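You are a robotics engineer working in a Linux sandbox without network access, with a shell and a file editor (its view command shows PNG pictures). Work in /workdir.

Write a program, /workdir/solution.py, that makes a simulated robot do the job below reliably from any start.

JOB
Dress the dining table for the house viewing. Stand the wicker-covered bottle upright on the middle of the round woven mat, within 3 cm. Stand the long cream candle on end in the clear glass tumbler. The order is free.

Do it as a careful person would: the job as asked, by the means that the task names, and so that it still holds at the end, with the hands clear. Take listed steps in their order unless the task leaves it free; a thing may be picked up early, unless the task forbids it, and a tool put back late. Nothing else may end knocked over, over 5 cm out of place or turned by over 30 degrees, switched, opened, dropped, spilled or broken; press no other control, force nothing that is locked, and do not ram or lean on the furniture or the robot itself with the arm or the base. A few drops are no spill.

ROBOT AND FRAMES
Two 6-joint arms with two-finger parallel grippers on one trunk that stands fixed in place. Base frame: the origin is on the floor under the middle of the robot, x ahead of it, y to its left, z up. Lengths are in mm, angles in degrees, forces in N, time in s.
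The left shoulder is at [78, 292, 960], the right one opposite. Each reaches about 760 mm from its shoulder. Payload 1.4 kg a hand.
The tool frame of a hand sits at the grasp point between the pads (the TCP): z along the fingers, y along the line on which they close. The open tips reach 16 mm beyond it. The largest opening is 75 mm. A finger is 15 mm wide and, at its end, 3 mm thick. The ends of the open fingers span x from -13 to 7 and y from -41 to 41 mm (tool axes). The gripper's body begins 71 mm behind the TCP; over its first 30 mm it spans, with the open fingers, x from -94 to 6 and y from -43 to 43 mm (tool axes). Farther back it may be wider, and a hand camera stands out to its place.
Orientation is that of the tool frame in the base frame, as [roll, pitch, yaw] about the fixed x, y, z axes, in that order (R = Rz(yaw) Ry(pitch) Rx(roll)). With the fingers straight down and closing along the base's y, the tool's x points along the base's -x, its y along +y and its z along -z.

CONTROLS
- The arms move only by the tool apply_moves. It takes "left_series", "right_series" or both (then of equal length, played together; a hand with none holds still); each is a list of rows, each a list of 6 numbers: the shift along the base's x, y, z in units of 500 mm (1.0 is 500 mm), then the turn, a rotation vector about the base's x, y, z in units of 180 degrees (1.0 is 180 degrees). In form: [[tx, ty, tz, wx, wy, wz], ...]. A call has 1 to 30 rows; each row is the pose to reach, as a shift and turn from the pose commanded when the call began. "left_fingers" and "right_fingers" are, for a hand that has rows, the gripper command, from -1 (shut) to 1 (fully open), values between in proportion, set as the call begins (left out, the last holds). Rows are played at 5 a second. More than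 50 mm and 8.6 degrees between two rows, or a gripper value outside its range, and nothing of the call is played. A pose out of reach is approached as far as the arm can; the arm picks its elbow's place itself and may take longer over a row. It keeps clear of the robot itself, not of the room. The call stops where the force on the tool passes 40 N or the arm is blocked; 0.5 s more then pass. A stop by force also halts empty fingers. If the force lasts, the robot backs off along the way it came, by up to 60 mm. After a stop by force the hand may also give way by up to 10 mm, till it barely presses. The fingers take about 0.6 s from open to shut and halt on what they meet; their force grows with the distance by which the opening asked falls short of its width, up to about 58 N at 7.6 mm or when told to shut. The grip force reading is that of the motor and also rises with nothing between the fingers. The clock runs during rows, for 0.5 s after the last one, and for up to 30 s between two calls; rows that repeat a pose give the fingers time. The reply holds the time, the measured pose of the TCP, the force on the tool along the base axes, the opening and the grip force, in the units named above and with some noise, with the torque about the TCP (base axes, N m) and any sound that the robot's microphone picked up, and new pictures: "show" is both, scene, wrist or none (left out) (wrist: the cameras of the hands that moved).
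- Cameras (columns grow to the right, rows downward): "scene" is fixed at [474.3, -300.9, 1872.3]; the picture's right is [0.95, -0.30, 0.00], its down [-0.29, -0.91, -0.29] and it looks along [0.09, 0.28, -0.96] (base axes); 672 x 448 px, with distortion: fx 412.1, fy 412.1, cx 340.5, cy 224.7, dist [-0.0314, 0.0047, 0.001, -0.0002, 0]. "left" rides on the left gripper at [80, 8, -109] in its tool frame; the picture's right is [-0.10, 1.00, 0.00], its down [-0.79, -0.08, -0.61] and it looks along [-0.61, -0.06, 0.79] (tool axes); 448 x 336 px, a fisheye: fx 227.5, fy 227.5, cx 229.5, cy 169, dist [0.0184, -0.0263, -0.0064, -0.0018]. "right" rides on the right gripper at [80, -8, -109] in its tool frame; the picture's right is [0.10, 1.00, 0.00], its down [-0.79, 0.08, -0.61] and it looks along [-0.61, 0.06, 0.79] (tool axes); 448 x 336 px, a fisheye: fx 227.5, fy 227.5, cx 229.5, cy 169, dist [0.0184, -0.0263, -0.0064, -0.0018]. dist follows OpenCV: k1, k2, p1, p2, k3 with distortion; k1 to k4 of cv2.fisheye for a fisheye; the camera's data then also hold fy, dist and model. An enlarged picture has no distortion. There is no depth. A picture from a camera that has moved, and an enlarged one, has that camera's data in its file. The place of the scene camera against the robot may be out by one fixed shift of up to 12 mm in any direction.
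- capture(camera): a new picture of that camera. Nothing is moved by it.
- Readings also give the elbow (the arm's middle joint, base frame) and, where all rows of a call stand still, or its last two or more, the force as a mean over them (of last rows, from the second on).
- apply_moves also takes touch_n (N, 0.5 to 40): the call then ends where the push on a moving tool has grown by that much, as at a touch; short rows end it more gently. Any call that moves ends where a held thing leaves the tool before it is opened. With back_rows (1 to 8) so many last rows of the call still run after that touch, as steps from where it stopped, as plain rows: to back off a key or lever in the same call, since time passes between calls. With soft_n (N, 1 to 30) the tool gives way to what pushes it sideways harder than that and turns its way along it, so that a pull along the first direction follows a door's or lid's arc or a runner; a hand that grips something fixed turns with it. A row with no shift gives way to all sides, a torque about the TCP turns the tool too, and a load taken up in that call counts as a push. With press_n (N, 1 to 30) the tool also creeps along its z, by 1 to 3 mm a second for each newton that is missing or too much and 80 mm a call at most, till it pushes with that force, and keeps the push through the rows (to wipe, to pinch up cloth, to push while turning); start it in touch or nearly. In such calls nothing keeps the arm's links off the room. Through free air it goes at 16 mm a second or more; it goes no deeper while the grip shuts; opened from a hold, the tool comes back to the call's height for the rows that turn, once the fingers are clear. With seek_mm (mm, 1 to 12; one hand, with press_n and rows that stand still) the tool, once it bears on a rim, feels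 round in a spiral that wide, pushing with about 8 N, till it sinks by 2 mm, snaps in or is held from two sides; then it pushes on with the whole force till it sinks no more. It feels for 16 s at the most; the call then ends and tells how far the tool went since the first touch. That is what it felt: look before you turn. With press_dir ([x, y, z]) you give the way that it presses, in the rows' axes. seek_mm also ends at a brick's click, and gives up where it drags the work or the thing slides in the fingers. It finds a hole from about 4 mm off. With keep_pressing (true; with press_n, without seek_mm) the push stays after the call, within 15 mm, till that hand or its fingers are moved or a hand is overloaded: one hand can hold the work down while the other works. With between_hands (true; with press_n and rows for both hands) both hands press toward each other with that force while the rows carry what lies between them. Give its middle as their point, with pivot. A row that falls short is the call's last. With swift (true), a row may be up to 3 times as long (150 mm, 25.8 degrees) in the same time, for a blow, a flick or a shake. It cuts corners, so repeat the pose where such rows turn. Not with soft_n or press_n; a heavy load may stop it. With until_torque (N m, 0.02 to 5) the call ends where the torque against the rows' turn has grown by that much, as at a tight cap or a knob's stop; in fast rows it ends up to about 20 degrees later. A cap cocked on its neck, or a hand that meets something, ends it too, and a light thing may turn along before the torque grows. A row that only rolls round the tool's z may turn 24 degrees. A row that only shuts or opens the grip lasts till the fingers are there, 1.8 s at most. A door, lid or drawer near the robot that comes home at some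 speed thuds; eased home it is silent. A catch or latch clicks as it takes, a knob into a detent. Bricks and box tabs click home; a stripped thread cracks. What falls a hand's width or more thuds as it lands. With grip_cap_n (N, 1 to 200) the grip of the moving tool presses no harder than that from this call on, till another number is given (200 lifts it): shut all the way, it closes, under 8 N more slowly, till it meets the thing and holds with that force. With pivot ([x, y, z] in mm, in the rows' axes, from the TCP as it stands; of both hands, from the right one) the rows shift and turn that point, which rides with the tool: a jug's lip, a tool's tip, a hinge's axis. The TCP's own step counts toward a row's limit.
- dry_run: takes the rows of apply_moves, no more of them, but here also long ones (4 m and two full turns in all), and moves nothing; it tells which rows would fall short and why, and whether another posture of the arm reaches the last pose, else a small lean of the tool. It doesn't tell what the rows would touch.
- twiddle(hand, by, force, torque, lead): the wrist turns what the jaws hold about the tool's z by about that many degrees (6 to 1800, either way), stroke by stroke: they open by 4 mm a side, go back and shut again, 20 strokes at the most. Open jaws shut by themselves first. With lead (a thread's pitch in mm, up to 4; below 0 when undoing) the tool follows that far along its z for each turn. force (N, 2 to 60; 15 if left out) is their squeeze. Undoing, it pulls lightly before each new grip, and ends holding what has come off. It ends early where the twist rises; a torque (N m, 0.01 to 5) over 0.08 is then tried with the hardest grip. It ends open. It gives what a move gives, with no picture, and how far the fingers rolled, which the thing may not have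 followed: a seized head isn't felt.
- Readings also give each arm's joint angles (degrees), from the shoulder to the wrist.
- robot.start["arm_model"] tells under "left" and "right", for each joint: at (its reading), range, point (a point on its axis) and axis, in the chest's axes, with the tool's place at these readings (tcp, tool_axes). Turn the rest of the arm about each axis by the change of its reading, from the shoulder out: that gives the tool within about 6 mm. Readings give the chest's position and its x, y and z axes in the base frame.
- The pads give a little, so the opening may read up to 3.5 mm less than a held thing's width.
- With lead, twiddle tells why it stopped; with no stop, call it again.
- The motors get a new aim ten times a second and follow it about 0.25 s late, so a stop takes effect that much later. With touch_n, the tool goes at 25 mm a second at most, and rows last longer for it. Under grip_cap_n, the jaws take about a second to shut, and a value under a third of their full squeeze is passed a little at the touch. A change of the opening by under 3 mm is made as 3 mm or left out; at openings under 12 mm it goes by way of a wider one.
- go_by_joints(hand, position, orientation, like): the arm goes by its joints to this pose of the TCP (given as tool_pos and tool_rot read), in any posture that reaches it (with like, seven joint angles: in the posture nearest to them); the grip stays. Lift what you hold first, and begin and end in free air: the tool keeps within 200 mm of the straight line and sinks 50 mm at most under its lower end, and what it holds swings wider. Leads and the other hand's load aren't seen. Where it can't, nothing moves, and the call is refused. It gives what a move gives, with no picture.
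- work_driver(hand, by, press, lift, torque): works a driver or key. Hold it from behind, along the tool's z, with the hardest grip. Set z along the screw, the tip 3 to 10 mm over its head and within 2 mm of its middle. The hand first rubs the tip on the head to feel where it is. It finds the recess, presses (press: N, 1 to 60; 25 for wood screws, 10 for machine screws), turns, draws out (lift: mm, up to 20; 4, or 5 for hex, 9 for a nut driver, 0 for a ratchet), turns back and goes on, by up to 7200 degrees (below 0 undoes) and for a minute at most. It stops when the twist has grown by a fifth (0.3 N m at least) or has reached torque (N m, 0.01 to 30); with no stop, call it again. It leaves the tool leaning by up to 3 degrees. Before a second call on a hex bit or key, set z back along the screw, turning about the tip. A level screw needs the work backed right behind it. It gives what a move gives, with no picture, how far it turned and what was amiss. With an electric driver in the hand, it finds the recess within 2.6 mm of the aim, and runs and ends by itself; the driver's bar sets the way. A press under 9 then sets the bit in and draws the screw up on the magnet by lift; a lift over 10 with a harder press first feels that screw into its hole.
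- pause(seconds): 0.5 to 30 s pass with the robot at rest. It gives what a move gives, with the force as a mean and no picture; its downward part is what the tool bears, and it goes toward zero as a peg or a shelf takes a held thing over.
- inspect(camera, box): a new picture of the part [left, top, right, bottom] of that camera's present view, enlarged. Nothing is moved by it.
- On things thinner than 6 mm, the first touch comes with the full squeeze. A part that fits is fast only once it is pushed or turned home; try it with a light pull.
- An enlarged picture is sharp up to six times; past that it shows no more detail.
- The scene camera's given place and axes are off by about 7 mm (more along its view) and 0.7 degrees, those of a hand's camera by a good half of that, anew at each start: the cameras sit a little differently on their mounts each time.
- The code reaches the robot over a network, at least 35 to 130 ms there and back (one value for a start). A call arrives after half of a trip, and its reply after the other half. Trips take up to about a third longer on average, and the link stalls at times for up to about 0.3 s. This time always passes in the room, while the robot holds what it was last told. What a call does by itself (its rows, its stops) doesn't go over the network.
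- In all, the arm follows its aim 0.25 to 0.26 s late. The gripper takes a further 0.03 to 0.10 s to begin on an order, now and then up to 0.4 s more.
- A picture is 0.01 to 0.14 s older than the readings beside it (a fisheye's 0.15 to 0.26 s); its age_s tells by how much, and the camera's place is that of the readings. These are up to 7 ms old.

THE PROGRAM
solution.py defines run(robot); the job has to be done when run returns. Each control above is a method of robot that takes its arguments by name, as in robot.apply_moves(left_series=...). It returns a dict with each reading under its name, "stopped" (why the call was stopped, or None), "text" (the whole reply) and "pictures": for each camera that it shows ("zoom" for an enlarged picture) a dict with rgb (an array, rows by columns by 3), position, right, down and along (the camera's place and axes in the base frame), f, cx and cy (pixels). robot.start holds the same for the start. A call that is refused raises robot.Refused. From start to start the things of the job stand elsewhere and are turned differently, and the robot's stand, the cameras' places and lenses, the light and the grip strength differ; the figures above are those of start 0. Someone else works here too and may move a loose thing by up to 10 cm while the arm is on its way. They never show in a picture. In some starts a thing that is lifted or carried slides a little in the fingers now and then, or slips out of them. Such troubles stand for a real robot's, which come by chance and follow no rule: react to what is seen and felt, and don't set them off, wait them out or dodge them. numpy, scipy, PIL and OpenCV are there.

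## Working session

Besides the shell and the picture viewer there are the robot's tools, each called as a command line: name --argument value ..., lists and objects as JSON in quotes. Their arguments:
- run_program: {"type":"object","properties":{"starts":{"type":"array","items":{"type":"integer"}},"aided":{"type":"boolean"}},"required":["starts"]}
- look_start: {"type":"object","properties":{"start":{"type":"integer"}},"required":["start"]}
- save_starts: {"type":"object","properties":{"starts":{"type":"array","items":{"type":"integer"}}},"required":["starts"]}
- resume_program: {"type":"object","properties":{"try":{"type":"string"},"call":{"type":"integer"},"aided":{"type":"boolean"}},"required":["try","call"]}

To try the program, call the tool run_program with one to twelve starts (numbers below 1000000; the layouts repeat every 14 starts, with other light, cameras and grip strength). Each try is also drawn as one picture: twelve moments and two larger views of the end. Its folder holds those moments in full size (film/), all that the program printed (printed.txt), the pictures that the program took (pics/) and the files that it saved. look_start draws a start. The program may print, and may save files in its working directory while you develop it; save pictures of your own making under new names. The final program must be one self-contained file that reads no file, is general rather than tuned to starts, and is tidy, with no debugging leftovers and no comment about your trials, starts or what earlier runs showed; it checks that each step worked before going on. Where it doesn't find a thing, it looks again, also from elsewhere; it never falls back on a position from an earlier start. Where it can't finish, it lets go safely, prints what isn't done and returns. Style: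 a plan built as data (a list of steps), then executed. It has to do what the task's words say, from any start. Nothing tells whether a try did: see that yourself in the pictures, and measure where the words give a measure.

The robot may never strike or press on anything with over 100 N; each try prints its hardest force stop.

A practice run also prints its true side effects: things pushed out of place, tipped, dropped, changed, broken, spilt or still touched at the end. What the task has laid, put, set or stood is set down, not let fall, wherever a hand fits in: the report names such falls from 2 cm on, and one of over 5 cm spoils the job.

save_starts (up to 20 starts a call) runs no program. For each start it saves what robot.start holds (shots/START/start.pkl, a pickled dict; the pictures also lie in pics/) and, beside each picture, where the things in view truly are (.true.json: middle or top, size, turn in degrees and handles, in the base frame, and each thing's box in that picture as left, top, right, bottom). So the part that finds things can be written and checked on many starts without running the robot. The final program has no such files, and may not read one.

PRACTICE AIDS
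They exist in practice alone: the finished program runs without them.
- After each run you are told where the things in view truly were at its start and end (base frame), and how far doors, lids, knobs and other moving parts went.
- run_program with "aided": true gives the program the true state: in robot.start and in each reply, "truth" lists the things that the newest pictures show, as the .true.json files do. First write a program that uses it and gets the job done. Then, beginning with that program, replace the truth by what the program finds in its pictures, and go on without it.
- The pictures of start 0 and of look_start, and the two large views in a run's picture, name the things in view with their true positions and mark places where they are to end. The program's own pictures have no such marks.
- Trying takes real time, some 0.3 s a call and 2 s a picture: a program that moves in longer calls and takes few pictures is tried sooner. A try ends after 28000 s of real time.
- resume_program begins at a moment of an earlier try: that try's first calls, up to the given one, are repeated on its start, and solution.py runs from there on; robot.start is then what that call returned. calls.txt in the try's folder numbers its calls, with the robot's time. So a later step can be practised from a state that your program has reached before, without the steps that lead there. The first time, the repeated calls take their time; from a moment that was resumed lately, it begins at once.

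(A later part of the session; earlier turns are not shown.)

```bash
cd /workdir/dev; cat src/30_arm.py src/40_plan.py
```

```text
# ---------------------------------------------------------------- moving

FEELING_STEP = 4.0


class Trouble(Exception):
    """A step did not work out."""


def angle_between(a, b):
    return np.degrees(Rotation.from_matrix(a @ np.swapaxes(b, -1, -2)).magnitude())


class Arm:
    """One arm; it keeps track of its commanded pose, from which the robot counts all rows."""

    def __init__(self, job, side):
        self.job, self.side = job, side
        self.chain = Chain(job.readings["arm_model"][side], np.array(job.readings["chest position"]))
        self.commanded = self.position, self.axes
        self.camera_error = np.zeros(3)  # in the tool frame

    def read(self, name):
        return np.array(self.job.readings[f"{self.side}_{name}"], float)

    @property
    def position(self):
        return self.read("tool_pos")

    @property
    def axes(self):
        return Rotation.from_euler("xyz", self.read("tool_rot"), degrees=True).as_matrix()

    @property
    def q(self):
        return self.read("joint angles")[JOINTS]

    @property
    def opening(self):
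        return float(self.read("opening"))

    def look(self):
        """A view from the hand camera, whose place on the hand is put right by the fingers that it shows."""
        picture = self.job.robot.capture(camera=self.side)["pictures"][self.side]
        error, quality = fit_fingers(View(picture), self.position, self.axes, self.opening)
        note("fingers", error, quality)  #dev
        if quality > 0.7:
            self.camera_error = error
        return View(picture, self.side, self.axes @ self.camera_error)

    def room(self, position, axes):
        return self.chain.margin(self.chain.joints(position, axes))

    def play(self, poses, opening=None):
        """Go through the poses, one a row."""
        positions, axes = (np.array(part) for part in zip(*poses))
        if self.room(*poses[-1]) < min(0.0, self.room(*self.commanded) - 2.0):
            raise Trouble(f"a pose is out of the {self.side} arm's reach")
        for first in range(0, len(poses), 30):
            part = slice(first, first + 30)
            turns = Rotation.from_matrix(axes[part] @ self.commanded[1].T).as_rotvec() / np.pi
            orders = {f"{self.side}_series": np.hstack([(positions[part] - self.commanded[0]) / 500, turns]).tolist()}
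            if opening is not None:
                orders[f"{self.side}_fingers"] = float(np.clip(opening / 37.5 - 1.0, -1.0, 1.0))
            try:
                self.job.readings = self.job.robot.apply_moves(**orders)
            except self.job.robot.Refused as refusal:
                raise Trouble(refusal) from refusal
            self.commanded = positions[part][-1], axes[part][-1]
            if self.job.readings["stopped"] or norm(self.position - self.commanded[0]) > 45:
                self.commanded = self.position, self.axes
                raise Trouble(self.job.readings["stopped"] or f"the {self.side} arm fell short")

    def line(self, position, axes=None, pace=20.0, opening=None):
        """Go straight, by `pace` mm a row."""
        start, start_axes = self.commanded
        spin = Rotation.from_matrix((start_axes if axes is None else axes) @ start_axes.T).as_rotvec()
        rows = int(max(norm(position - start) / pace, np.degrees(norm(spin)) / min(6.0, pace / 2))) + 1
        self.play([(start + (position - start) * t, Rotation.from_rotvec(spin * t).as_matrix() @ start_axes)
                   for t in np.minimum(np.arange(1, rows + 2) / rows, 1.0)], opening)

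    def shift(self, by, pace=20.0, opening=None):
        self.line(self.commanded[0] + by, pace=pace, opening=opening)

    def draw_back(self, by):
        """Shift as far as the joints allow."""
        shares = np.linspace(0.1, 1.0, 10)
        free = np.cumprod(self.room(self.commanded[0] + shares[:, None] * by, self.commanded[1]) > 0)
        self.shift(by * free.mean(), pace=12.0)

    def reach(self, position, axes, pace=10.0, within=2.0, rounds=3):
        """Bring the measured pose to the given one, making up for what the joints lag."""
        for _ in range(rounds):
            if norm(position - self.position) < within and angle_between(axes, self.axes) < within / 2:
                return
            self.line(self.commanded[0] + position - self.position, axes @ self.axes.T @ self.commanded[1], pace)

    def rest(self, rows=5, opening=None):
        self.play([self.commanded] * rows, opening)

    def sink(self, free, limit, way=-UP):
        """Go down by `free`, then feel on till the hand stays behind its command, and take the push off again."""
        self.shift(free * way, pace=8.0)
        lags = []
        while True:
            lags.append(dot(self.commanded[0] - self.position, way))
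            push = lags[-1] - min(lags[-7:])
            if push > 7.5:
                break
            if FEELING_STEP * len(lags) > limit:
                raise Trouble(f"the {self.side} hand met nothing on its way down")
            self.play([(self.commanded[0] + FEELING_STEP * way, self.commanded[1])])
        note("lags", np.round(lags))  #dev
        self.shift(-push * way)

    def travel(self, goal, posts, load=(), opening=None, pace=35.0):
        """Go to joint angles through free air; `load` holds balls that cover a held thing."""
        if self.chain.margin(goal) < 0:
            raise Trouble(f"a pose is out of the {self.side} arm's reach")
        if norm(self.position - self.commanded[0]) > 14 or angle_between(self.axes, self.commanded[1]) > 4:
            self.commanded = self.position, self.axes
        hand = np.vstack([hand_balls(max(self.opening, opening or 0.0)), np.reshape(load, (-1, 4))])
        stops = route(self.chain, self.chain.joints(*self.commanded), goal, hand, posts)
        path = np.concatenate([np.linspace(a, b, 200) for a, b in zip(stops, stops[1:])])
        positions, axes = self.chain.pose(path)
        effort = np.maximum(norm(np.diff(positions, axis=0)) / pace, angle_between(axes[1:], axes[:-1]) / 6.5).cumsum()
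        rows = np.searchsorted(effort, np.linspace(0.0, effort[-1], int(effort[-1]) + 2)[1:-1])
        self.play([(positions[i + 1], axes[i + 1]) for i in [*rows, -2, -2]], opening)


# ---------------------------------------------------------------- choosing poses

# A hold on the candle: how far from its foot, with the hand camera toward the foot (1) or the wick (-1),
# and by how much the fingers lean toward the foot. While the candle lies, they may also roll round it.
Grip = namedtuple("Grip", "along flip lean")
STANDING_GRIPS = np.array(list(product((135, 150, 165), (1, -1), (10, 17, 24, 31))), float)
LAYING_GRIPS = np.array(list(product((90, 105, 120, 135, 150), (1, -1), range(-48, 49, 12))), float)
ROLLS = np.array([0.0, 8.0, -8.0, 15.0, -15.0, 21.0, -21.0])
CANDLE_OPENING, FULL_OPENING = 52.0, 75.0
PICK_RISE, PLACE_RISE, RETREAT = 70.0, 140.0, 60.0
NECK_DIP, NECK_SHORT, NECK_STANDOFF = 9.0, 9.0, 28.0
CAMERA_PLACE, CAMERA_AXIS = np.array([80.0, 0.0, -109.0]), np.array([-0.61, 0.0, 0.79])  # in the tool frame
EASY = 12.0


def as_grip(rows):
    return Grip(*np.moveaxis(rows, -1, 0))


def grip_pose(grip, candle, inward):
    """The tool pose that holds the candle; `inward` is square to the candle and points from the hand to it."""
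    along, flip, lean = (np.asarray(part) for part in grip)
    return (candle.foot + along[..., None] * candle.axis - 9.0 * inward,
            frame(flip[..., None] * mix(inward, -candle.axis, lean + 90.0), mix(inward, -candle.axis, lean)))


def way_down(candle, roll):
    """The way along which the rolled fingers come down on the lying candle."""
    return mix(-UP, unit(np.cross(candle.axis, UP)), np.asarray(roll))


def lying_pose(grip, candle, roll, rise=0.0):
    position, axes = grip_pose(grip, candle, way_down(candle, roll))
    return position - np.asarray(rise)[..., None] * way_down(candle, roll), axes


def standing_pose(grip, rim, azimuth):
    return grip_pose(grip, Candle(flat(rim) + TUMBLER_FLOOR_Z * UP, UP), heading(azimuth))


def candle_balls(grip):
    """Balls that cover the held candle, in the tool frame."""
    position, axes = grip_pose(grip, Candle(np.zeros(3), UP), heading(0.0))
    centres = (np.linspace(0.0, CANDLE_LENGTH, 9)[:, None] * UP - position) @ axes
    return np.column_stack([centres, np.full(len(centres), 12.0)])


def ease(chain, pose, shifts, hand, posts):
    """The least room, in degrees to a joint's limit or mm to a collision, at a pose moved by each shift."""
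    rooms = []
    for shift in shifts:
        q = chain.joints(pose[0] + shift, pose[1])
        centres, radii = chain.balls(q, hand)
        rooms += [chain.margin(q), chain.slack(q) - 12.0, clearance(centres, radii, posts), chain.camera_room(centres)]
    return np.min(rooms, 0)


def ease_lying(chain, grip, candle, posts, rolls=ROLLS):
    """The ease of holding the lying candle, and the best roll for it; a small roll is preferred."""
    hand = hand_balls(CANDLE_OPENING, fingertips=False)
    rooms = [ease(chain, lying_pose(grip, candle, roll), (0.0, -PICK_RISE * way_down(candle, roll)), hand, posts)
             for roll in rolls]
    rooms = [np.minimum(room, 22.0) - 0.3 * abs(roll) for room, roll in zip(rooms, rolls)]
    return np.max(rooms, 0), rolls[np.argmax(rooms, 0)]


def viewing_pose(chain, grip, candle, roll, posts):
    """A pose over the lying candle from which the hand camera sees both its ends."""
    back, lean, rise = np.array(list(product(range(0, 141, 20), (0, 8, 16, 24), (100, 130, 160))), float).T
    held = Grip(grip.along - grip.flip * back, np.full(len(back), grip.flip), grip.lean + grip.flip * lean)
    positions, axes = lying_pose(held, candle, roll, rise)
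    ends = candle.foot + np.array([[0.0], [CANDLE_LENGTH]]) * candle.axis
    rays = (ends - positions[:, None]) @ axes - CAMERA_PLACE
    angles = atan(rays[..., 0], rays[..., 2]) - atan(CAMERA_AXIS[0], CAMERA_AXIS[2])
    hidden = np.maximum(angles.max(-1) - 30.0, 0.0) + np.maximum(-8.0 - angles.min(-1), 0.0)
    rooms = ease(chain, (positions, axes), (0.0,), hand_balls(FULL_OPENING), posts)
    best = np.argmax(3.0 * np.minimum(rooms, EASY) - hidden - 0.02 * back - 0.05 * lean - 0.02 * rise)
    return positions[best], axes[best]


def choose_sides(chain, grips, rim, eye, posts):
    """For each grip: the best azimuth from which to stand the candle in the tumbler, and its ease.

    Azimuths from which the arm leaves the camera at `eye` a view of the candle's foot are preferred.
    """
    azimuths = azimuth_of(rim - chain.base) + np.arange(-80.0, 81.0, 5.0)
    pose = standing_pose(as_grip(grips[:, None]), rim, azimuths)
    rooms = ease(chain, pose, (0.0, PLACE_RISE * UP, -RETREAT * heading(azimuths)), hand_balls(CANDLE_OPENING), posts)
    centres, radii = chain.balls(chain.joints(*pose), hand_balls(18.0, False))
    foot = flat(rim) + TUMBLER_FLOOR_Z * UP
    view = np.nan_to_num((norm(np.cross(centres - foot, unit(eye - foot))) - radii).min(-1))
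    best = np.argmax(3.0 * np.minimum(rooms, EASY + 3) + 0.2 * rooms + 0.5 * np.clip(view, -20.0, 30.0), -1)
    return azimuths[best], rooms[np.arange(len(grips)), best]


def free_spots(chain, places, inside):
    """Candles that would lie flat on the table top, and the room round each."""
    x, y, yaw = np.array(list(product(range(280, 680, 15), range(-260, 260, 20), range(0, 360, 15))), float).T
    points = (vec(x, y + chain.base[1], TABLE_Z + CANDLE_RADIUS)[:, None]
              + np.linspace(-0.5, 0.5, 7)[:, None] * CANDLE_LENGTH * heading(yaw)[:, None])
    gaps = [inside(points[..., :2]) - 15.0]
    for name, radius in (("mat", MAT_RADIUS), ("tumbler", TUMBLER_RADIUS + 10.0), ("bottle", BASKET_RADIUS + 10.0)):
        if name in places:
            gaps.append(norm(flat(points - (places[name].base if name == "bottle" else places[name]))) - radius)
    room = np.min(gaps, (0, 2))
    return Candle(points[room > 10, 0], heading(yaw[room > 10])), room[room > 10]


def choose_relaying(chain, grips, taking, spots, room, standing_grips, posts):
    """One of the grips, whose ease of taking is given, and a spot from which a standing grip can take the candle."""
    onward = np.max([ease_lying(chain, as_grip(row), spots, posts, ROLLS[:5])[0] for row in standing_grips], 0)
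    handy = onward > 5.0
    spots, room, onward = Candle(spots.foot[handy], spots.axis[handy]), room[handy], onward[handy]
    merits = taking - 0.03 * abs(as_grip(grips).lean) - 0.05 * abs(as_grip(grips).along - 105.0)
    options = []
    for i in np.argsort(-merits)[:10] if handy.any() else ():
        laying = np.minimum(ease_lying(chain, as_grip(grips[i]), spots, posts, ROLLS[:5])[0], onward)
        worth = np.minimum(laying, EASY + 6) + 0.25 * np.minimum(room, 60.0)
        j = np.argmax(worth)
        if min(taking[i], laying[j]) > 0:
            options.append((merits[i] + worth[j], as_grip(grips[i]), Candle(spots.foot[j], spots.axis[j])))
    return max(options, key=lambda option: option[0])[1:] if options else None


def neck_pose(neck, azimuth, back=0.0, dip=NECK_DIP):
    return neck - np.asarray(back + NECK_SHORT)[..., None] * heading(azimuth), aim(azimuth, dip)


def lookout_pose(chain, neck, azimuth, farthest, posts):
    """A pose as far before the bottle's neck as is easy, from which the hand camera sees it."""
    back, dip = np.array(list(product(range(farthest, farthest // 2, -10), (9, 15, 21))), float).T
    positions, axes = neck_pose(neck + 5.0 * UP, azimuth, back, dip)
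    rooms = ease(chain, (positions, axes), (0.0,), hand_balls(FULL_OPENING), posts)
    best = np.argmax(np.minimum(rooms, EASY + 6) + 0.1 * back - 0.2 * dip)
    return positions[best], axes[best]


def choose_neck_side(chain, bottle, mat, posts):
    """The merit and azimuth of the best way to the neck: the handle lies beyond it or between the fingers."""
    swings = np.arange(-70.0, 71.0, 2.0)
    azimuths = azimuth_of(bottle.base - chain.base) + swings
    neck, goal = bottle.base + NECK_HEIGHT * UP, mat + NECK_HEIGHT * UP
    pose = neck_pose(neck, azimuths)
    rooms = ease(chain, pose, (0.0, -RETREAT * heading(azimuths)), hand_balls(FULL_OPENING), posts)
    for q in (chain.joints(*pose), chain.joints(*neck_pose(goal, azimuth_of(goal - chain.base)))):
        rooms = np.minimum(rooms, chain.margin(q + chain.sag(q, BOTTLE_WEIGHT)))
    aside = abs(wrap(bottle.handle - azimuths))
    in_the_way = np.minimum(np.maximum(aside - 30.0, 0.0), np.maximum(175.0 - aside, 0.0) * 1.5)
    merits = 3.0 * np.minimum(rooms, EASY) - in_the_way - 0.25 * abs(swings) - 0.01 * norm(neck - chain.base)
    best = np.argmax(merits)
    return (merits[best] if rooms[best] > 0 else -np.inf), azimuths[best]
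```

```bash
cd /workdir/dev; sed -n 1,260p src/50_job.py
```

```text
# ---------------------------------------------------------------- knowing where things are

PARKED = np.array([0.0, -45.0, 112.0, 68.0, 90.0, 0.0])
SWUNG_OUT = PARKED - [45.0, 0.0, 0.0, 0.0, 0.0, 0.0]
LOOKOUTS = [(0.0, 230.0), (45.0, 260.0), (0.0, 380.0)]  # inward swing and reach of a hand that looks down
LOOKOUT_Z = 1120.0


def drum(base, radius, heights):
    return np.concatenate([base + height * UP + radius * heading(np.arange(0.0, 360.0, 45.0)) for height in heights])


def around_candle(candle):
    return np.vstack([drum(candle.foot + end * candle.axis, 30.0, (0.0,)) for end in (0.0, CANDLE_LENGTH)])


def on_end(candle):
    return candle.axis[2] > 0.5


# How a thing is guessed at and fitted, what to enlarge, and the least quality of a fit that counts.
Finder = namedtuple("Finder", "guess fit extent sure")
FINDERS = {
    "mat": Finder(guess_mats, fit_mat, None, 0.3),
    "bottle": Finder(guess_bottles, fit_bottle, lambda base: drum(base, 105.0, (100.0, BOTTLE_HEIGHT)), 0.5),
    "tumbler": Finder(guess_tumblers, fit_tumbler, lambda rim: drum(rim, 70.0, (0.0,)), 0.4),
    "candle": Finder(guess_candles, fit_lying_candle, around_candle, 0.6),
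}
UPRIGHT_SURE = 0.56
Hold = namedtuple("Hold", "arm grip tries")


class Job:
    """The robot and what is known of the table."""

    def __init__(self, robot):
        self.robot, self.readings = robot, robot.start
        self.arms = [Arm(self, side) for side in ("left", "right")]
        self.overview = View(robot.start["pictures"]["scene"])
        self.places = {"bottle": Bottle(guess_bottles(self.overview)[0], 0.0)}
        self.doubted = []
        self.offset = np.zeros(3)  # from a place in the scene camera's terms to the same in the working arm's
        self.hold = None  # on the candle

    def look(self):
        return View(self.robot.capture(camera="scene")["pictures"]["scene"])

    def zoom(self, view, points):
        picture = self.robot.inspect(camera=view.camera, box=view.box(points))["pictures"]["zoom"]
        return View(picture, view.camera, view.error)

    def outlooks(self):
        """Ever more views of the table: past the parked arms, with the arms swung out, and from the hands."""
        for stance in (PARKED, SWUNG_OUT):
            for arm in self.arms:
                self.park(arm, stance)
            self.overview = self.look()
            yield self.overview
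        for arm, (swing, reach) in product(self.arms, LOOKOUTS):
            if not (self.hold and self.hold.arm is arm):
                azimuth = arm.chain.sign * swing
                position = flat(arm.chain.base) + reach * heading(azimuth) + LOOKOUT_Z * UP
                self.park(arm, arm.chain.joints(position, aim(azimuth, 80.0)))
                yield arm.look()

    def spot(self, name, view, found):
        """Where a camera sees a thing, or None."""
        if name == "candle" and "tumbler" in found:
            floor = flat(found["tumbler"]) + TUMBLER_FLOOR_Z * UP
            closer = self.zoom(view, np.vstack([drum(floor, 45.0, (0.0,)), drum(floor, 120.0, (205.0,))]))
            candle, quality = max((fit_upright_candle(closer, floor, lean) for lean in (3.0, 18.0)), key=lambda f: f[1])
            note("in tumbler", flat(candle.foot - floor), np.degrees(candle.axis[:2]), quality)  #dev
            if quality > UPRIGHT_SURE and norm(candle.foot - floor) < TUMBLER_RADIUS:
                return candle
        finder = FINDERS[name]
        for guess in finder.guess(view):
            closer = self.zoom(view, finder.extent(guess)) if finder.extent else view
            place, quality = finder.fit(closer, guess)
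            note("spot", name, place, quality)  #dev
            if quality > finder.sure:
                return raised(name, place, found.get("mat"), view.position)
        return None

    def survey(self):
        """Find all things anew, and park the arms."""
        wanted, found = [name for name in FINDERS if not (name == "candle" and self.hold)], {}
        for view in self.outlooks():
            for name in wanted:
                place = found[name] if name in found else self.spot(name, view, found)
                if place is not None:
                    found[name] = self.places[name] = place
            if len(found) == len(wanted):
                break
        for arm in self.arms:
            self.park(arm)
        self.places = found

    def place(self, name):
        if name not in self.places:
            raise Trouble(f"the {name} is not to be seen")
        return self.places[name]

    def posts(self, bottle=True):
        """What stands on the table, as posts for the arms to keep clear of."""
        posts = []
        if bottle and "bottle" in self.places:
            base = self.places["bottle"].base
            posts += [(*base[:2], radius, base[2] + height) for radius, height in BOTTLE_POSTS]
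        if "tumbler" in self.places:
            posts.append((*self.places["tumbler"][:2], TUMBLER_RADIUS + 3, TUMBLER_RIM_Z))
        if "candle" in self.places and on_end(self.places["candle"]):
            foot, axis = self.places["candle"]
            posts += [(*(foot + s * axis)[:2], 15.0, (foot + s * axis)[2] + 10) for s in (130.0, 180.0, CANDLE_LENGTH)]
        return posts

    def park(self, arm, stance=PARKED):
        if abs(arm.q - stance).max() > 6:
            arm.travel(stance, self.posts(), candle_balls(self.hold.grip) if self.hold and self.hold.arm is arm else ())

    def doubt(self, name, place):
        """A thing that is not met where it was seen may have been moved: look and plan anew, once for each place."""
        if all(norm(place - other) > 15 for other in self.doubted):
            self.doubted.append(place)
            raise Trouble(f"the {name} may have been moved")


def raised(name, place, mat, eye):
    """The finders take things to rest on the table: put those that are on the mat higher up their line of sight."""
    if mat is None or name not in ("bottle", "candle"):
        return place
    seen = place[0] + (BOTTLE_HEIGHT * UP if name == "bottle" else place.axis * CANDLE_LENGTH / 2)
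    if norm(flat(seen - mat)) > MAT_RADIUS:
        return place
    return type(place)(place[0] + (seen - eye) * (MAT_Z - TABLE_Z) / (seen - eye)[2], place[1])


# ---------------------------------------------------------------- the candle's steps

def roll_for(job, arm, grip, candle):
    return ease_lying(arm.chain, grip, candle, [(*(post[:2] + job.offset[:2]), *post[2:]) for post in job.posts()])[1]


def sight_lying_candle(job, arm, guess, whole):
    candle, quality = fit_near_candle(arm.look(), guess, whole)
    note("near candle", candle.foot + 120 * candle.axis, azimuth_of(candle.axis), quality)  #dev
    if quality < 0.4:
        raise Trouble("the hand camera does not see the candle")
    return candle


def check_candle_held(job, arm):
    if not 9.0 < arm.opening < 25.0:
        job.hold = None
        raise Trouble("the candle is not in the fingers")


def pick_up_candle(job, arm, grip):
    """Come down on the lying candle, led by the hand camera, till the fingertips touch; then grip and lift."""
    expected, posts = job.place("candle"), job.posts()
    job.offset = np.zeros(3)
    pose = viewing_pose(arm.chain, grip, expected, roll_for(job, arm, grip, expected), posts)
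    arm.travel(arm.chain.joints(*pose), posts, opening=FULL_OPENING)
    candle = sight_lying_candle(job, arm, expected, whole=True)
    off = flat(candle.foot - expected.foot + (candle.axis - expected.axis) * CANDLE_LENGTH / 2)
    if norm(off) > 30:
        job.doubt("candle", expected.foot)
    job.offset = off
    roll = roll_for(job, arm, grip, candle)
    note("roll", roll, "offset", off)  #dev
    arm.travel(arm.chain.joints(*lying_pose(grip, candle, roll, PICK_RISE)), posts, opening=CANDLE_OPENING, pace=20.0)
    for rise in (55.0, 50.0):
        candle = sight_lying_candle(job, arm, candle, whole=False)
        arm.reach(*lying_pose(grip, candle, roll, rise), within=3.0)
    way = way_down(candle, roll)
    arm.sink(25.0, 75.0, way)
    if roll:
        arm.rest(4, opening=30.0)
        arm.sink(0.0, 40.0, way)
    note("touch", arm.position, dot(arm.position - candle.foot, candle.axis))  #dev
    arm.rest(opening=0.0)
    check_candle_held(job, arm)
    job.hold = Hold(arm, grip, tries=0)
    arm.shift(-PICK_RISE * way, pace=12.0)
    check_candle_held(job, arm)


def lay_candle(job, arm, grip, spot):
    """Lay the held candle down, and let it come to rest between the fingers before they leave."""
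    spot = spot._replace(foot=spot.foot + job.offset)
    roll = roll_for(job, arm, grip, spot)
    way = way_down(spot, roll)
    arm.travel(arm.chain.joints(*lying_pose(grip, spot, roll, 55.0)), job.posts(), candle_balls(grip), pace=25.0)
    check_candle_held(job, arm)
    arm.reach(*lying_pose(grip, spot, roll, 55.0), within=5.0, rounds=1)
    arm.sink(22.0, 90.0, way)
    note("touch", arm.position, roll)  #dev
    job.hold = None
    arm.rest(8, opening=arm.opening + 7.0)
    arm.rest(opening=CANDLE_OPENING - 12.0)
    arm.shift(-PICK_RISE * way, pace=12.0)


def carry_candle(job, arm, grip):
    job.hold = job.hold._replace(tries=job.hold.tries + 1)
    rim = job.place("tumbler") + job.offset
    azimuth = choose_sides(arm.chain, np.array([grip]), rim, job.overview.position + job.offset, job.posts())[0][0]
    note("azimuth", azimuth)  #dev
    position, axes = standing_pose(grip, rim, azimuth)
    arm.travel(arm.chain.joints(position + PLACE_RISE * UP, axes), job.posts(), candle_balls(grip), pace=25.0)
    check_candle_held(job, arm)


def sight_held_candle(job, arm, foot_z):
    """The upright candle in the hand, and the way from its foot to the tumbler's middle."""
    view, rim = job.look(), job.place("tumbler")
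    gripped = flat(arm.position + 9.0 * unit(flat(arm.axes[:, 2])))
    guess = gripped - job.offset + foot_z * UP
    closer = job.zoom(view, np.vstack([drum(guess, 60.0, (0.0, CANDLE_LENGTH)), drum(rim, 55.0, (0.0,))]))
    seen, quality = fit_tumbler(closer, rim)
    note("rim", seen - rim, quality)  #dev
    if quality > 0.4:
        rim = job.places["tumbler"] = seen
    else:
        job.doubt("tumbler", rim)
    candle, quality = max((fit_upright_candle(closer, guess, lean) for lean in (3.0, 8.0)), key=lambda fit: fit[1])
    note("held candle", flat(rim - candle.foot), np.degrees(candle.axis[:2]), quality, "foot z", foot_z)  #dev
    if quality < 0.5:
        raise Trouble("the held candle is not to be seen")
    job.offset = gripped - flat(candle.foot + job.hold.grip.along * candle.axis)
    return candle, flat(rim - candle.foot)


def righted(arm, grip, candle, way):
    """The tool pose at which the held candle is plumb, with its foot moved along the way."""
    upright = Rotation.from_rotvec(np.cross(candle.axis, UP)).as_matrix()
    return arm.position + way + grip.along * (UP - candle.axis), upright @ arm.axes


def tilt_of(candle):
    return atan(norm(flat(candle.axis)), candle.axis[2])


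def lower_candle(job, arm, grip):
    """Lower the candle plumb onto the tumbler's floor; a touch on the rim tells how high its foot is."""
    drop = grip.along  # from the TCP to the foot
    for _ in range(3):
        for _ in range(4):
            candle, way = sight_held_candle(job, arm, arm.position[2] - drop)
            if norm(way) < 5.0 and tilt_of(candle) < 2.0:
                break
            arm.reach(*righted(arm, grip, candle, way))
        arm.sink(20.0, PLACE_RISE + 60.0)
        note("touch", arm.position, arm.position[2] - drop)  #dev
        check_candle_held(job, arm)
        if arm.position[2] - drop < (TUMBLER_RIM_Z + TUMBLER_FLOOR_Z) / 2:
            return
        drop = arm.position[2] - TUMBLER_RIM_Z
        arm.shift(45.0 * UP, pace=10.0)
```

```bash
cd /workdir/dev; sed -n 261,500p src/50_job.py; cat wrap.py x_side.py x_lift.py
```

```text
    raise Trouble("the candle does not go into the tumbler")


def right_candle(job, arm, grip):
    """Check that the candle stands plumb inside the tumbler, and stand it anew while it does not."""
    for good_enough in (1.8, 1.8, 2.2, 3.0, 5.0):
        candle, way = sight_held_candle(job, arm, TUMBLER_FLOOR_Z)
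        if norm(way) > TUMBLER_RADIUS:
            raise Trouble("the candle stands beside the tumbler")
        if tilt_of(candle) < good_enough and norm(way) < 20.0:
            return
        position, axes = righted(arm, grip, candle, way)
        arm.shift(25.0 * UP, pace=10.0)
        arm.reach(position + 22.0 * UP, axes)
        arm.sink(15.0, 60.0)
        check_candle_held(job, arm)
    raise Trouble("the candle does not stand plumb")


def release_candle(job, arm):
    job.hold = None
    job.places["candle"] = Candle(flat(job.place("tumbler")) + TUMBLER_FLOOR_Z * UP, UP)
    arm.rest(8, opening=arm.opening + 8.0)
    arm.rest(opening=CANDLE_OPENING)
    arm.draw_back(-RETREAT * unit(flat(arm.axes[:, 2])))


def standing_steps(arm, grip):
    return [Step("hold the candle upright over the tumbler", carry_candle, (arm, grip)),
            Step("lower the candle into the tumbler", lower_candle, (arm, grip)),
            Step("set the candle plumb", right_candle, (arm, grip)),
            Step("let go of the candle", release_candle, (arm,))]


def plan_candle(job):
    """Stand the candle up directly, or first lay it so that it can be; no steps if it stands in the tumbler."""
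    if not job.hold and on_end(job.place("candle")):
        return []
    rim, posts, eye = job.place("tumbler"), job.posts(), job.overview.position
    arm = job.hold.arm if job.hold else min(job.arms, key=lambda arm: norm(rim - arm.chain.base))
    standing = choose_sides(arm.chain, STANDING_GRIPS, rim, eye, posts)[1]
    if standing.max() < 0:
        raise Trouble("the tumbler is out of reach")
    if job.hold:
        grips, taking, steps = np.array([job.hold.grip]), np.array([EASY]), []
        if job.hold.tries < 2 and choose_sides(arm.chain, grips, rim, eye, posts)[1][0] > 5:
            return standing_steps(arm, job.hold.grip)
    else:
        rooms = np.minimum(standing, ease_lying(arm.chain, as_grip(STANDING_GRIPS), job.place("candle"), posts)[0])
        grip = as_grip(STANDING_GRIPS[np.argmax(rooms)])
        direct = [Step("pick the candle up", pick_up_candle, (arm, grip)), *standing_steps(arm, grip)]
        note("direct", grip, rooms.max())  #dev
        if rooms.max() >= min(EASY, standing.max()):
            return direct
        grips, taking = LAYING_GRIPS, ease_lying(arm.chain, as_grip(LAYING_GRIPS), job.place("candle"), posts)[0]
    spots, room = free_spots(arm.chain, job.places, table_room(job.overview, job.place("mat")))
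    handy = STANDING_GRIPS[standing >= min(EASY + 6, standing.max())]
    relaying = choose_relaying(arm.chain, grips, taking, spots, room, handy, posts)
    if not relaying:
        if job.hold or rooms.max() < 0:
            raise Trouble("the candle cannot be brought within reach")
        return direct
    grip, spot = relaying
    note("relay", grip, spot.foot + 120 * spot.axis, azimuth_of(spot.axis))  #dev
    steps = [Step("pick the candle up", pick_up_candle, (arm, grip)),
             Step("lay the candle where it can be taken for standing", lay_candle, (arm, grip, spot))]
    return steps[1:] if job.hold else steps


# ---------------------------------------------------------------- the bottle's steps

def sight_neck(job, arm, guess, first=False):
    """The bottle's neck as the hand camera sees it; at first sight it may be well nearer or farther than guessed."""
    view, handle = arm.look(), job.place("bottle").handle
    depths = (-80.0, -40.0, 0.0, 40.0, 80.0) if first else (0.0,)
    guesses = [guess_neck(view, guess + depth * unit(guess - view.position)) for depth in depths]
    closer = job.zoom(view, np.vstack([drum(guess, 45.0, (-45.0, 55.0)) for guess in guesses[first:]]))
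    neck, quality = max((fit_neck(closer, guess, handle, 0.0 if first else 2e-4) for guess in guesses), key=lambda f: f[1])
    note("neck", neck.point, np.degrees(neck.up[:2]), quality, neck.point - guess)  #dev
    if quality < 0.48:
        raise Trouble("the hand camera does not see the bottle's neck")
    return neck


def reach_for_bottle(job, arm, azimuth):
    """Bring the open fingers round the bottle's neck, led by the hand camera."""
    expected, posts = job.place("bottle").base + NECK_HEIGHT * UP, job.posts()
    arm.travel(arm.chain.joints(*lookout_pose(arm.chain, expected, azimuth, 170, posts)), posts, opening=FULL_OPENING)
    neck = sight_neck(job, arm, expected, first=True)
    if norm(flat(neck.point - expected)) > 40:
        job.doubt("bottle", expected)
    arm.line(*lookout_pose(arm.chain, neck.point, azimuth, 75, job.posts(bottle=False)), pace=15.0)
    for look in range(5):
        neck = sight_neck(job, arm, neck.point)
        position, axes = neck_pose(neck.point, azimuth, NECK_STANDOFF)
        axes = turn(heading(azimuth), np.clip(atan(dot(neck.up, heading(azimuth - 90.0)), neck.up[2]), -5, 5)) @ axes
        if look > 0 and norm(position - arm.position) < 6.0:
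            break
        arm.reach(position, axes)
    position = neck_pose(neck.point, azimuth)[0]
    arm.shift(position - arm.position, pace=8.0)
    arm.reach(position, axes, within=2.5, rounds=1)
    note("at neck", arm.position - position)  #dev


def grip_bottle(job, arm):
    arm.rest(6, opening=0.0)
    note("opening", arm.opening)  #dev
    if not 31.0 < arm.opening < 44.0:
        raise Trouble("the bottle's neck is not in the fingers")


def carry_bottle(job, arm):
    """Take up the weight, carry the bottle low over the table and hand the weight to the mat, all in one move."""
    bottle, mat = job.place("bottle"), job.place("mat")
    start, axes = arm.position, arm.axes
    way, rise = flat(mat - bottle.base), MAT_Z - bottle.base[2]
    swing = np.clip(wrap(azimuth_of(start + way - arm.chain.base) - azimuth_of(axes[:, 2])), -80.0, 80.0)
    stages = [(5, 0.0, 0.0, 1.0), (3, 0.0, rise + 28.0, 1.0), (12, 1.0, rise + 28.0, 1.0), (4, 1.0, rise - 2.0, 1.0),
              (5, 1.0, rise - 2.0, 0.0), (1, 1.0, rise - 2.0, 0.0)]  # rows; then share of the way, height, load
    poses, before = [], np.zeros(3)
    for rows, *after in stages:
        for share, height, load in np.linspace(before, after, rows + 1)[1:]:
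            q = arm.chain.joints(start + share * way + height * UP, turn(UP, share * swing) @ axes)
            poses.append(arm.chain.pose(q + arm.chain.sag(q, load * BOTTLE_WEIGHT)))
        before = after
    lag = arm.commanded[0] - start
    try:
        arm.play([(position + lag * max(0.75 - 0.25 * row, 0.0), axes) for row, (position, axes) in enumerate(poses)])
    finally:
        job.places["bottle"] = bottle._replace(base=bottle.base + flat(arm.position - start))
    note("landed", arm.position - start - way, "heading", azimuth_of(arm.axes[:, 2]), arm.opening)  #dev


def release_bottle(job, arm):
    arm.rest(opening=FULL_OPENING)
    arm.draw_back(-80.0 * unit(flat(arm.axes[:, 2])))


def plan_bottle(job):
    """Carry the bottle by its neck to the mat's middle; no steps if it stands there."""
    bottle, mat = job.place("bottle"), job.place("mat")
    note("bottle off by", flat(bottle.base - mat))  #dev
    if norm(flat(bottle.base - mat)) < 17.0:
        return []
    if "candle" in job.places and not on_end(job.places["candle"]):
        if norm(flat(around_candle(job.places["candle"]) - mat)).min() < BASKET_RADIUS:
            raise Trouble("the candle lies where the bottle is to stand")
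    posts = job.posts(bottle=False)
    (merit, azimuth), arm = max(((choose_neck_side(arm.chain, bottle, mat, posts), arm) for arm in job.arms),
                                key=lambda option: option[0])
    if merit == -np.inf:
        raise Trouble("the bottle or the mat is out of reach")
    note("bottle side", arm.side, azimuth, "handle", wrap(bottle.handle - azimuth))  #dev
    return [Step("reach for the bottle", reach_for_bottle, (arm, azimuth)),
            Step("grip the bottle's neck", grip_bottle, (arm,)),
            Step("set the bottle on the mat", carry_bottle, (arm,)),
            Step("let go of the bottle", release_bottle, (arm,))]


# ---------------------------------------------------------------- the plan

Step = namedtuple("Step", "words action arguments")
Goal = namedtuple("Goal", "words planner tries")
GOALS = [Goal("the candle stands in the tumbler", plan_candle, 10),
         Goal("the bottle stands on the middle of the mat", plan_bottle, 8)]


def execute(job, plan):
    for step in plan:
        print(step.words)
        step.action(job, *step.arguments)


def back_off(job):
    """After trouble: lift a held candle clear; let anything else come to rest, let it go and draw back."""
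    for arm in job.arms:
        if abs(arm.q - PARKED).max() > 6:
            arm.rest(3)
            if job.hold and job.hold.arm is arm and not 9.0 < arm.opening < 25.0:
                job.hold = None
            if job.hold and job.hold.arm is arm:
                level = abs(dot(arm.axes @ unit(np.diff(candle_balls(job.hold.grip)[:2, :3], axis=0))[0], UP)) < 0.5
                clear = TABLE_Z + PICK_RISE if level else TUMBLER_FLOOR_Z + PLACE_RISE + job.hold.grip.along
                arm.draw_back(max(clear - arm.position[2], 0.0) * UP)
            else:
                arm.rest(opening=max(arm.opening + 35.0, CANDLE_OPENING))
                arm.draw_back(-RETREAT * arm.axes[:, 2])


def attempt(action, *arguments):
    """Whether the action went through."""
    try:
        action(*arguments)
    except Trouble as trouble:
        print("trouble:", trouble)
        return False
    return True


def run(robot):
    job = Job(robot)
    tries = {goal: goal.tries for goal in GOALS}
    while True:
        attempt(job.survey)
        undone = []
        for goal in GOALS:
            try:
                plan = goal.planner(job)
            except Trouble as trouble:
                print("trouble:", trouble)
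                plan = None
            if plan == []:
                continue
            undone.append(goal.words)
            if tries[goal] > 0:
                tries[goal] -= 1 if plan else 4
                if plan and not attempt(execute, job, plan):
                    attempt(back_off, job)
                break
        else:
            print("Not done: " + "; ".join(undone) if undone else "The table is dressed.")
            return

# ================= development wrapper
import pickle, time
np.set_printoptions(suppress=True, linewidth=200, precision=1)
DEV = {"truth": {}, "n": 0, "log": [], "t": 0, "last": {}, "trace": []}
def fmt(x):
    if isinstance(x, tuple): return "(" + " ".join(fmt(y) for y in x) + ")"
    if isinstance(x, (float, np.floating)): return "%.2f" % x
    return str(x)
import builtins
NOTES = []
def note(*a): NOTES.append("   #%d t%.0f " % (DEV["n"], DEV["t"]) + " ".join(fmt(x) for x in a))
def print(*a):
    line = " ".join(map(str, a)); NOTES.append(line)
    if not line.startswith(("reach", "pick", "lay the candle where", "hold", "lower", "set", "let go", "grip", "The table")): builtins.print(line[:110])
def T(name):
    return next((t for k, t in DEV["truth"].items() if name in k), None)
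class Spy:
    def __init__(s, robot):
        s.robot, s.Refused, s.start = robot, robot.Refused, robot.start; s.see(robot.start); s.shown = {}
    def see(s, r):
        DEV["t"] = r.get("time", DEV["t"])
        for t in r.get("truth") or []: DEV["truth"][t["name"]] = t
    def __getattr__(s, name):
        def call(**k):
            r = getattr(s.robot, name)(**k); DEV["n"] += 1; s.see(r)
            if r.get("stopped"): note("STOPPED", r["stopped"][:150])
            if name == "capture" and k["camera"] == "scene":
                for key in ("candle", "demi", "tumbler", "seagrass", "stopper"):
                    t = T(key)
                    if t:
                        now = (*t["centre"], t["yaw"] * (abs(t["tilt"]) < 80), t["tilt"])
                        if key not in s.shown or np.abs(np.subtract(now, s.shown[key])).max() > 1.5:
                            s.shown[key] = now; note("      TRUE", key, t["centre"], t["yaw"], t["tilt"], t["foot_top_z"])
            if name == "apply_moves": DEV["last"] = {k: v for k, v in r.items() if k not in ("pictures", "truth", "text")}
            return r
        return call
def logged(name):
    inner = globals()[name]
    def outer(view, *a):
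        out = inner(view, *a)
        DEV["fits"].append((name, DEV["n"], view.picture, plain(a), plain(out), dict(DEV["truth"]), DEV["last"]))
        return out
    globals()[name] = outer
def plain(x): return tuple(plain(y) for y in x) if isinstance(x, tuple) else x
_View = View
class View(_View):
    def __init__(s, picture, *a): super().__init__(picture, *a); s.picture = dict(picture, position=s.position)
DEV["fits"] = []
for _name in ("fit_upright_candle", "fit_near_candle", "fit_neck"): logged(_name)
_Arm = Arm
class Arm(_Arm):
    def play(s, poses, opening=None):
        try: super().play(poses, opening)
        finally: DEV["trace"].append((DEV["n"], s.side, poses[-1][0], poses[-1][1], s.position, s.axes, s.q, s.opening, s.read("ft_force")))
if CHEAT >= 1 and CHEAT <= 2: GOALS = GOALS[1:]
if CHEAT == 3: GOALS = GOALS[:1]
_Job = Job
class Job(_Job):
    def __init__(s, robot): DEV["job"] = s; super().__init__(robot)
_run = run
def run(robot):
    try: _run(Spy(robot))
    finally: 
        for f in DEV["fits"]:
            if isinstance(f[2]["rgb"], np.ndarray) and f[2]["rgb"].ndim == 3: f[2]["rgb"] = cv2.imencode(".png", f[2]["rgb"])[1].tobytes()
        open("notes.txt", "w").write("\n".join(NOTES) + "\n")
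        pickle.dump(DEV["trace"], open("trace.pkl", "wb"))
        pickle.dump(DEV["fits"], open("log.pkl", "wb"))
# side view of the neck grip from the left hand
class Done(Exception): pass
_reach = reach_for_bottle
SIDE = {}
def side_view(job):
    neck = job.place("bottle").base + NECK_HEIGHT * UP
    v = job.arms[0].look(); return v, job.zoom(v, drum(SIDE.get("neck", neck) - 20 * heading(0.0), 75.0, (-50.0, 50.0)))
def reach_for_bottle(job, arm, azimuth):
    left = job.arms[0]; neck = job.place("bottle").base + NECK_HEIGHT * UP
    best = None
    for dx, dy, az, dip in product((0, -40, -80, -120, -160), (220, 260, 300), (-90, -80, -70), (20, 30)):
        q = left.chain.joints(neck + vec(dx, dy, 15), aim(float(az), float(dip)))
        m = min(left.chain.margin(q), 10) - 0.03 * abs(dx) - 0.01 * dy
        if best is None or m > best[0]: best = m, q
    left.travel(best[1], job.posts())
    n = sight_neck(job, left, neck, True); n = sight_neck(job, left, n.point)
    SIDE.update(neck=n.point, up=n.up, az=azimuth)
    _reach(job, arm, azimuth)
_grip = grip_bottle
def grip_bottle(job, arm):
    _grip(job, arm)
    v, z = side_view(job)
    n, up, h = SIDE["neck"], SIDE["up"], heading(SIDE["az"])
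    h = unit(h - dot(h, up) * up); y = np.cross(up, h)
    a, b = np.meshgrid(np.arange(50, -110, -0.3), np.arange(55, -45, -0.3))
    im = np.nan_to_num(np.exp(z.colour(n + a[..., None] * h + b[..., None] * up + 21 * y)) - 10)
    im = (im * 1.8).clip(0, 255).astype(np.uint8)[:, :, ::-1].copy()
    for k in range(-100, 51, 10): im[::5, int((50 - k) / 0.3)] = (0, 255, 255) if k == 0 else (0, 0, 255)
    for k in range(-40, 51, 10): im[int((55 - k) / 0.3), ::5] = (0, 255, 255) if k == 0 else (0, 0, 255)
    cv2.imwrite("side.png", im)
    raise Done
_run2 = run
def run(robot):
    try: _run2(robot)
    except Done: pass
# lift experiment: end the carry after ROWS rows and read the truth
_carry = carry_bottle
class Done(Exception): pass
def carry_bottle(job, arm):
    play = arm.play; start = arm.position
    def cut(poses, opening=None):
        poses = poses[:8] + poses[7:8] * 1
        positions, axes = (np.array(part) for part in zip(*poses))
        turns = Rotation.from_matrix(axes @ arm.commanded[1].T).as_rotvec() / np.pi
        r = job.robot.apply_moves(**{f"{arm.side}_series": np.hstack([(positions - arm.commanded[0]) / 500, turns]).tolist()}, show="scene")
        t = T("demi")
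        builtins.print("LIFT reach %.0f ff %.0f read dz %.1f" % (norm(flat(start - arm.chain.base)), poses[-1][0][2] - start[2], r[arm.side + "_tool_pos"][2] - start[2]), "lag0 %.1f" % (arm.commanded[0][2] - start[2]), t["foot_top_z"], t["tilt"], t["centre"], r["stopped"])
        raise Done
    arm.play = cut
    _carry(job, arm)
_run2 = run
def run(robot):
    try: _run2(robot)
    except Done: pass
```

```bash
cd /workdir/dev; cat montage.py; python montage.py m1.png 4 ../runs/030_start{2,7,6,9,4,12,19,15}/side.png; for s in 2 7 6 9 4 12 19 15; do echo "== $s"; cat ../runs/030_start$s/notes.txt | cut -c1-200 | tail -8; done
```

```text
import sys, cv2, numpy as np
def montage(ims, cols):
    h=max(i.shape[0] for i in ims); w=max(i.shape[1] for i in ims)
    rows=(len(ims)+cols-1)//cols
    M=np.zeros((rows*h,cols*w,3),np.uint8)
    for k,i in enumerate(ims):
        r,c=divmod(k,cols); M[r*h:r*h+i.shape[0],c*w:c*w+i.shape[1]]=i
    return M
if __name__=='__main__':
    out=sys.argv[1]; cols=int(sys.argv[2])
    ims=[]
    for f in sys.argv[3:]:
        i=cv2.imread(f); cv2.putText(i,f[-34:],(4,14),0,0.45,(0,255,255),1); ims.append(i)
    cv2.imwrite(out,montage(ims,cols))
== 2
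   #17 t24 fingers [4.8 2.8 1.8] 0.84
   #18 t24 neck [ 504.3 -289.3  980.7] [ 1.7 -4.1] 0.72 [2.6 3.1 2.4]
   #20 t26 fingers [4.1 3.1 4.4] 0.85
   #21 t26 neck [ 504.3 -288.7  980.1] [ 0.8 -3.4] 0.72 [ 0.   0.6 -0.6]
   #22 t29 at neck [ 0.3 -0.4  1.4]
grip the bottle's neck
   #23 t31 opening 36.70
   #24 t31 fingers [-2.3  0.2  2.1] 0.72
== 7
   #17 t25 fingers [ 6.4  2.7 -4.3] 0.84
   #18 t25 neck [ 529.5 -376.4  986.6] [-4.3  0. ] 0.85 [-1.8 -0.7  0.4]
   #22 t29 fingers [ 5.7  2.7 -4. ] 0.90
   #23 t29 neck [ 528.3 -376.3  986.7] [-1.7  0.4] 0.85 [-1.1  0.2  0.1]
   #25 t32 at neck [ 0.6 -0.4  1.2]
grip the bottle's neck
   #26 t34 opening 37.00
   #27 t34 fingers [-9.8  1.4 14.3] 0.56
== 6
   #17 t24 fingers [1.  0.6 7.6] 0.81
   #18 t24 neck [ 507.1 -338.7  982.6] [-0.5  1.9] 0.79 [-0.9  0.8  0.1]
   #20 t26 fingers [1.3 0.5 6.5] 0.81
   #21 t26 neck [ 506.2 -339.4  982.9] [-1.4  2.1] 0.80 [-0.9 -0.7  0.3]
   #22 t28 at neck [-1.5 -0.2  1.1]
grip the bottle's neck
   #23 t30 opening 36.60
   #24 t30 fingers [-3.7  0.1  0.1] 0.69
== 9
   #17 t26 fingers [2.7 0.7 2.4] 0.92
   #18 t26 neck [ 450.3 -390.6  978.4] [1.8 0.5] 0.72 [-1.1  2.9  1.5]
   #20 t29 fingers [2.6 0.7 2.3] 0.94
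   #21 t29 neck [ 450.8 -390.2  980. ] [ 0.2 -0.8] 0.79 [0.5 0.4 1.7]
   #23 t32 at neck [ 0.7 -0.4  1.1]
grip the bottle's neck
   #24 t34 opening 36.60
   #25 t34 fingers [-1.1  2.6  4.6] 0.70
== 4
   #17 t25 fingers [ 3.6 -2.1 -0.5] 0.81
   #18 t25 neck [ 446.7 -386.5  969.9] [3.  1.4] 0.76 [ 4.4 -2.   8.7]
   #22 t29 fingers [ 3.9 -2.1  0.1] 0.86
   #23 t29 neck [ 449.8 -388.6  974.3] [1.7 1.7] 0.81 [ 3.1 -2.1  4.4]
   #24 t31 at neck [-2.   0.6  0.5]
grip the bottle's neck
   #25 t34 opening 36.90
   #26 t34 fingers [-1.2  3.4  0.2] 0.68
== 12
   #20 t25 fingers [-6.3  6.9  0.3] 0.91
   #21 t25 neck [ 417.  -350.6  979.3] [ 2.9 -3.5] 0.70 [9.1 1.4 2.2]
   #24 t28 fingers [-6.4  7.1  0.7] 0.92
   #25 t28 neck [ 421.3 -349.6  981.8] [ 1.5 -3.9] 0.74 [4.3 1.  2.5]
   #26 t30 at neck [-0.9  1.  -0.1]
grip the bottle's neck
   #27 t32 opening 37.00
   #28 t32 fingers [-2.8  0.3  0.7] 0.75
== 19
   #17 t24 fingers [-3.4 -4.   9.7] 0.92
   #18 t24 neck [ 559.6 -342.9  975.2] [0.1 1.4] 0.68 [5.7 6.1 2.9]
   #22 t28 fingers [-3.3 -4.1 10.3] 0.89
   #23 t28 neck [ 559.  -339.7  976. ] [-0.9  1.9] 0.78 [-0.6  3.2  0.8]
   #25 t31 at neck [-0.2  1.4 -0.4]
grip the bottle's neck
   #26 t33 opening 37.10
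   #27 t33 fingers [ 2.3  2.  -0.5] 0.60
== 15
   #21 t25 fingers [ 6.3 -0.8 -4.2] 0.90
   #22 t25 neck [ 402.8 -345.1 1004.5] [-3.9  5.2] 0.82 [-6.9  1.1 -1.2]
   #24 t27 fingers [ 6.2 -0.6 -4.4] 0.90
   #25 t27 neck [ 402.8 -346.  1006.5] [-3.4  5.2] 0.77 [ 0.1 -0.9  2. ]
   #27 t30 at neck [ 1.  -0.3 -0.2]
grip the bottle's neck
   #28 t32 opening 37.00
   #29 t32 fingers [1.6 3.4 5.3] 0.80
```

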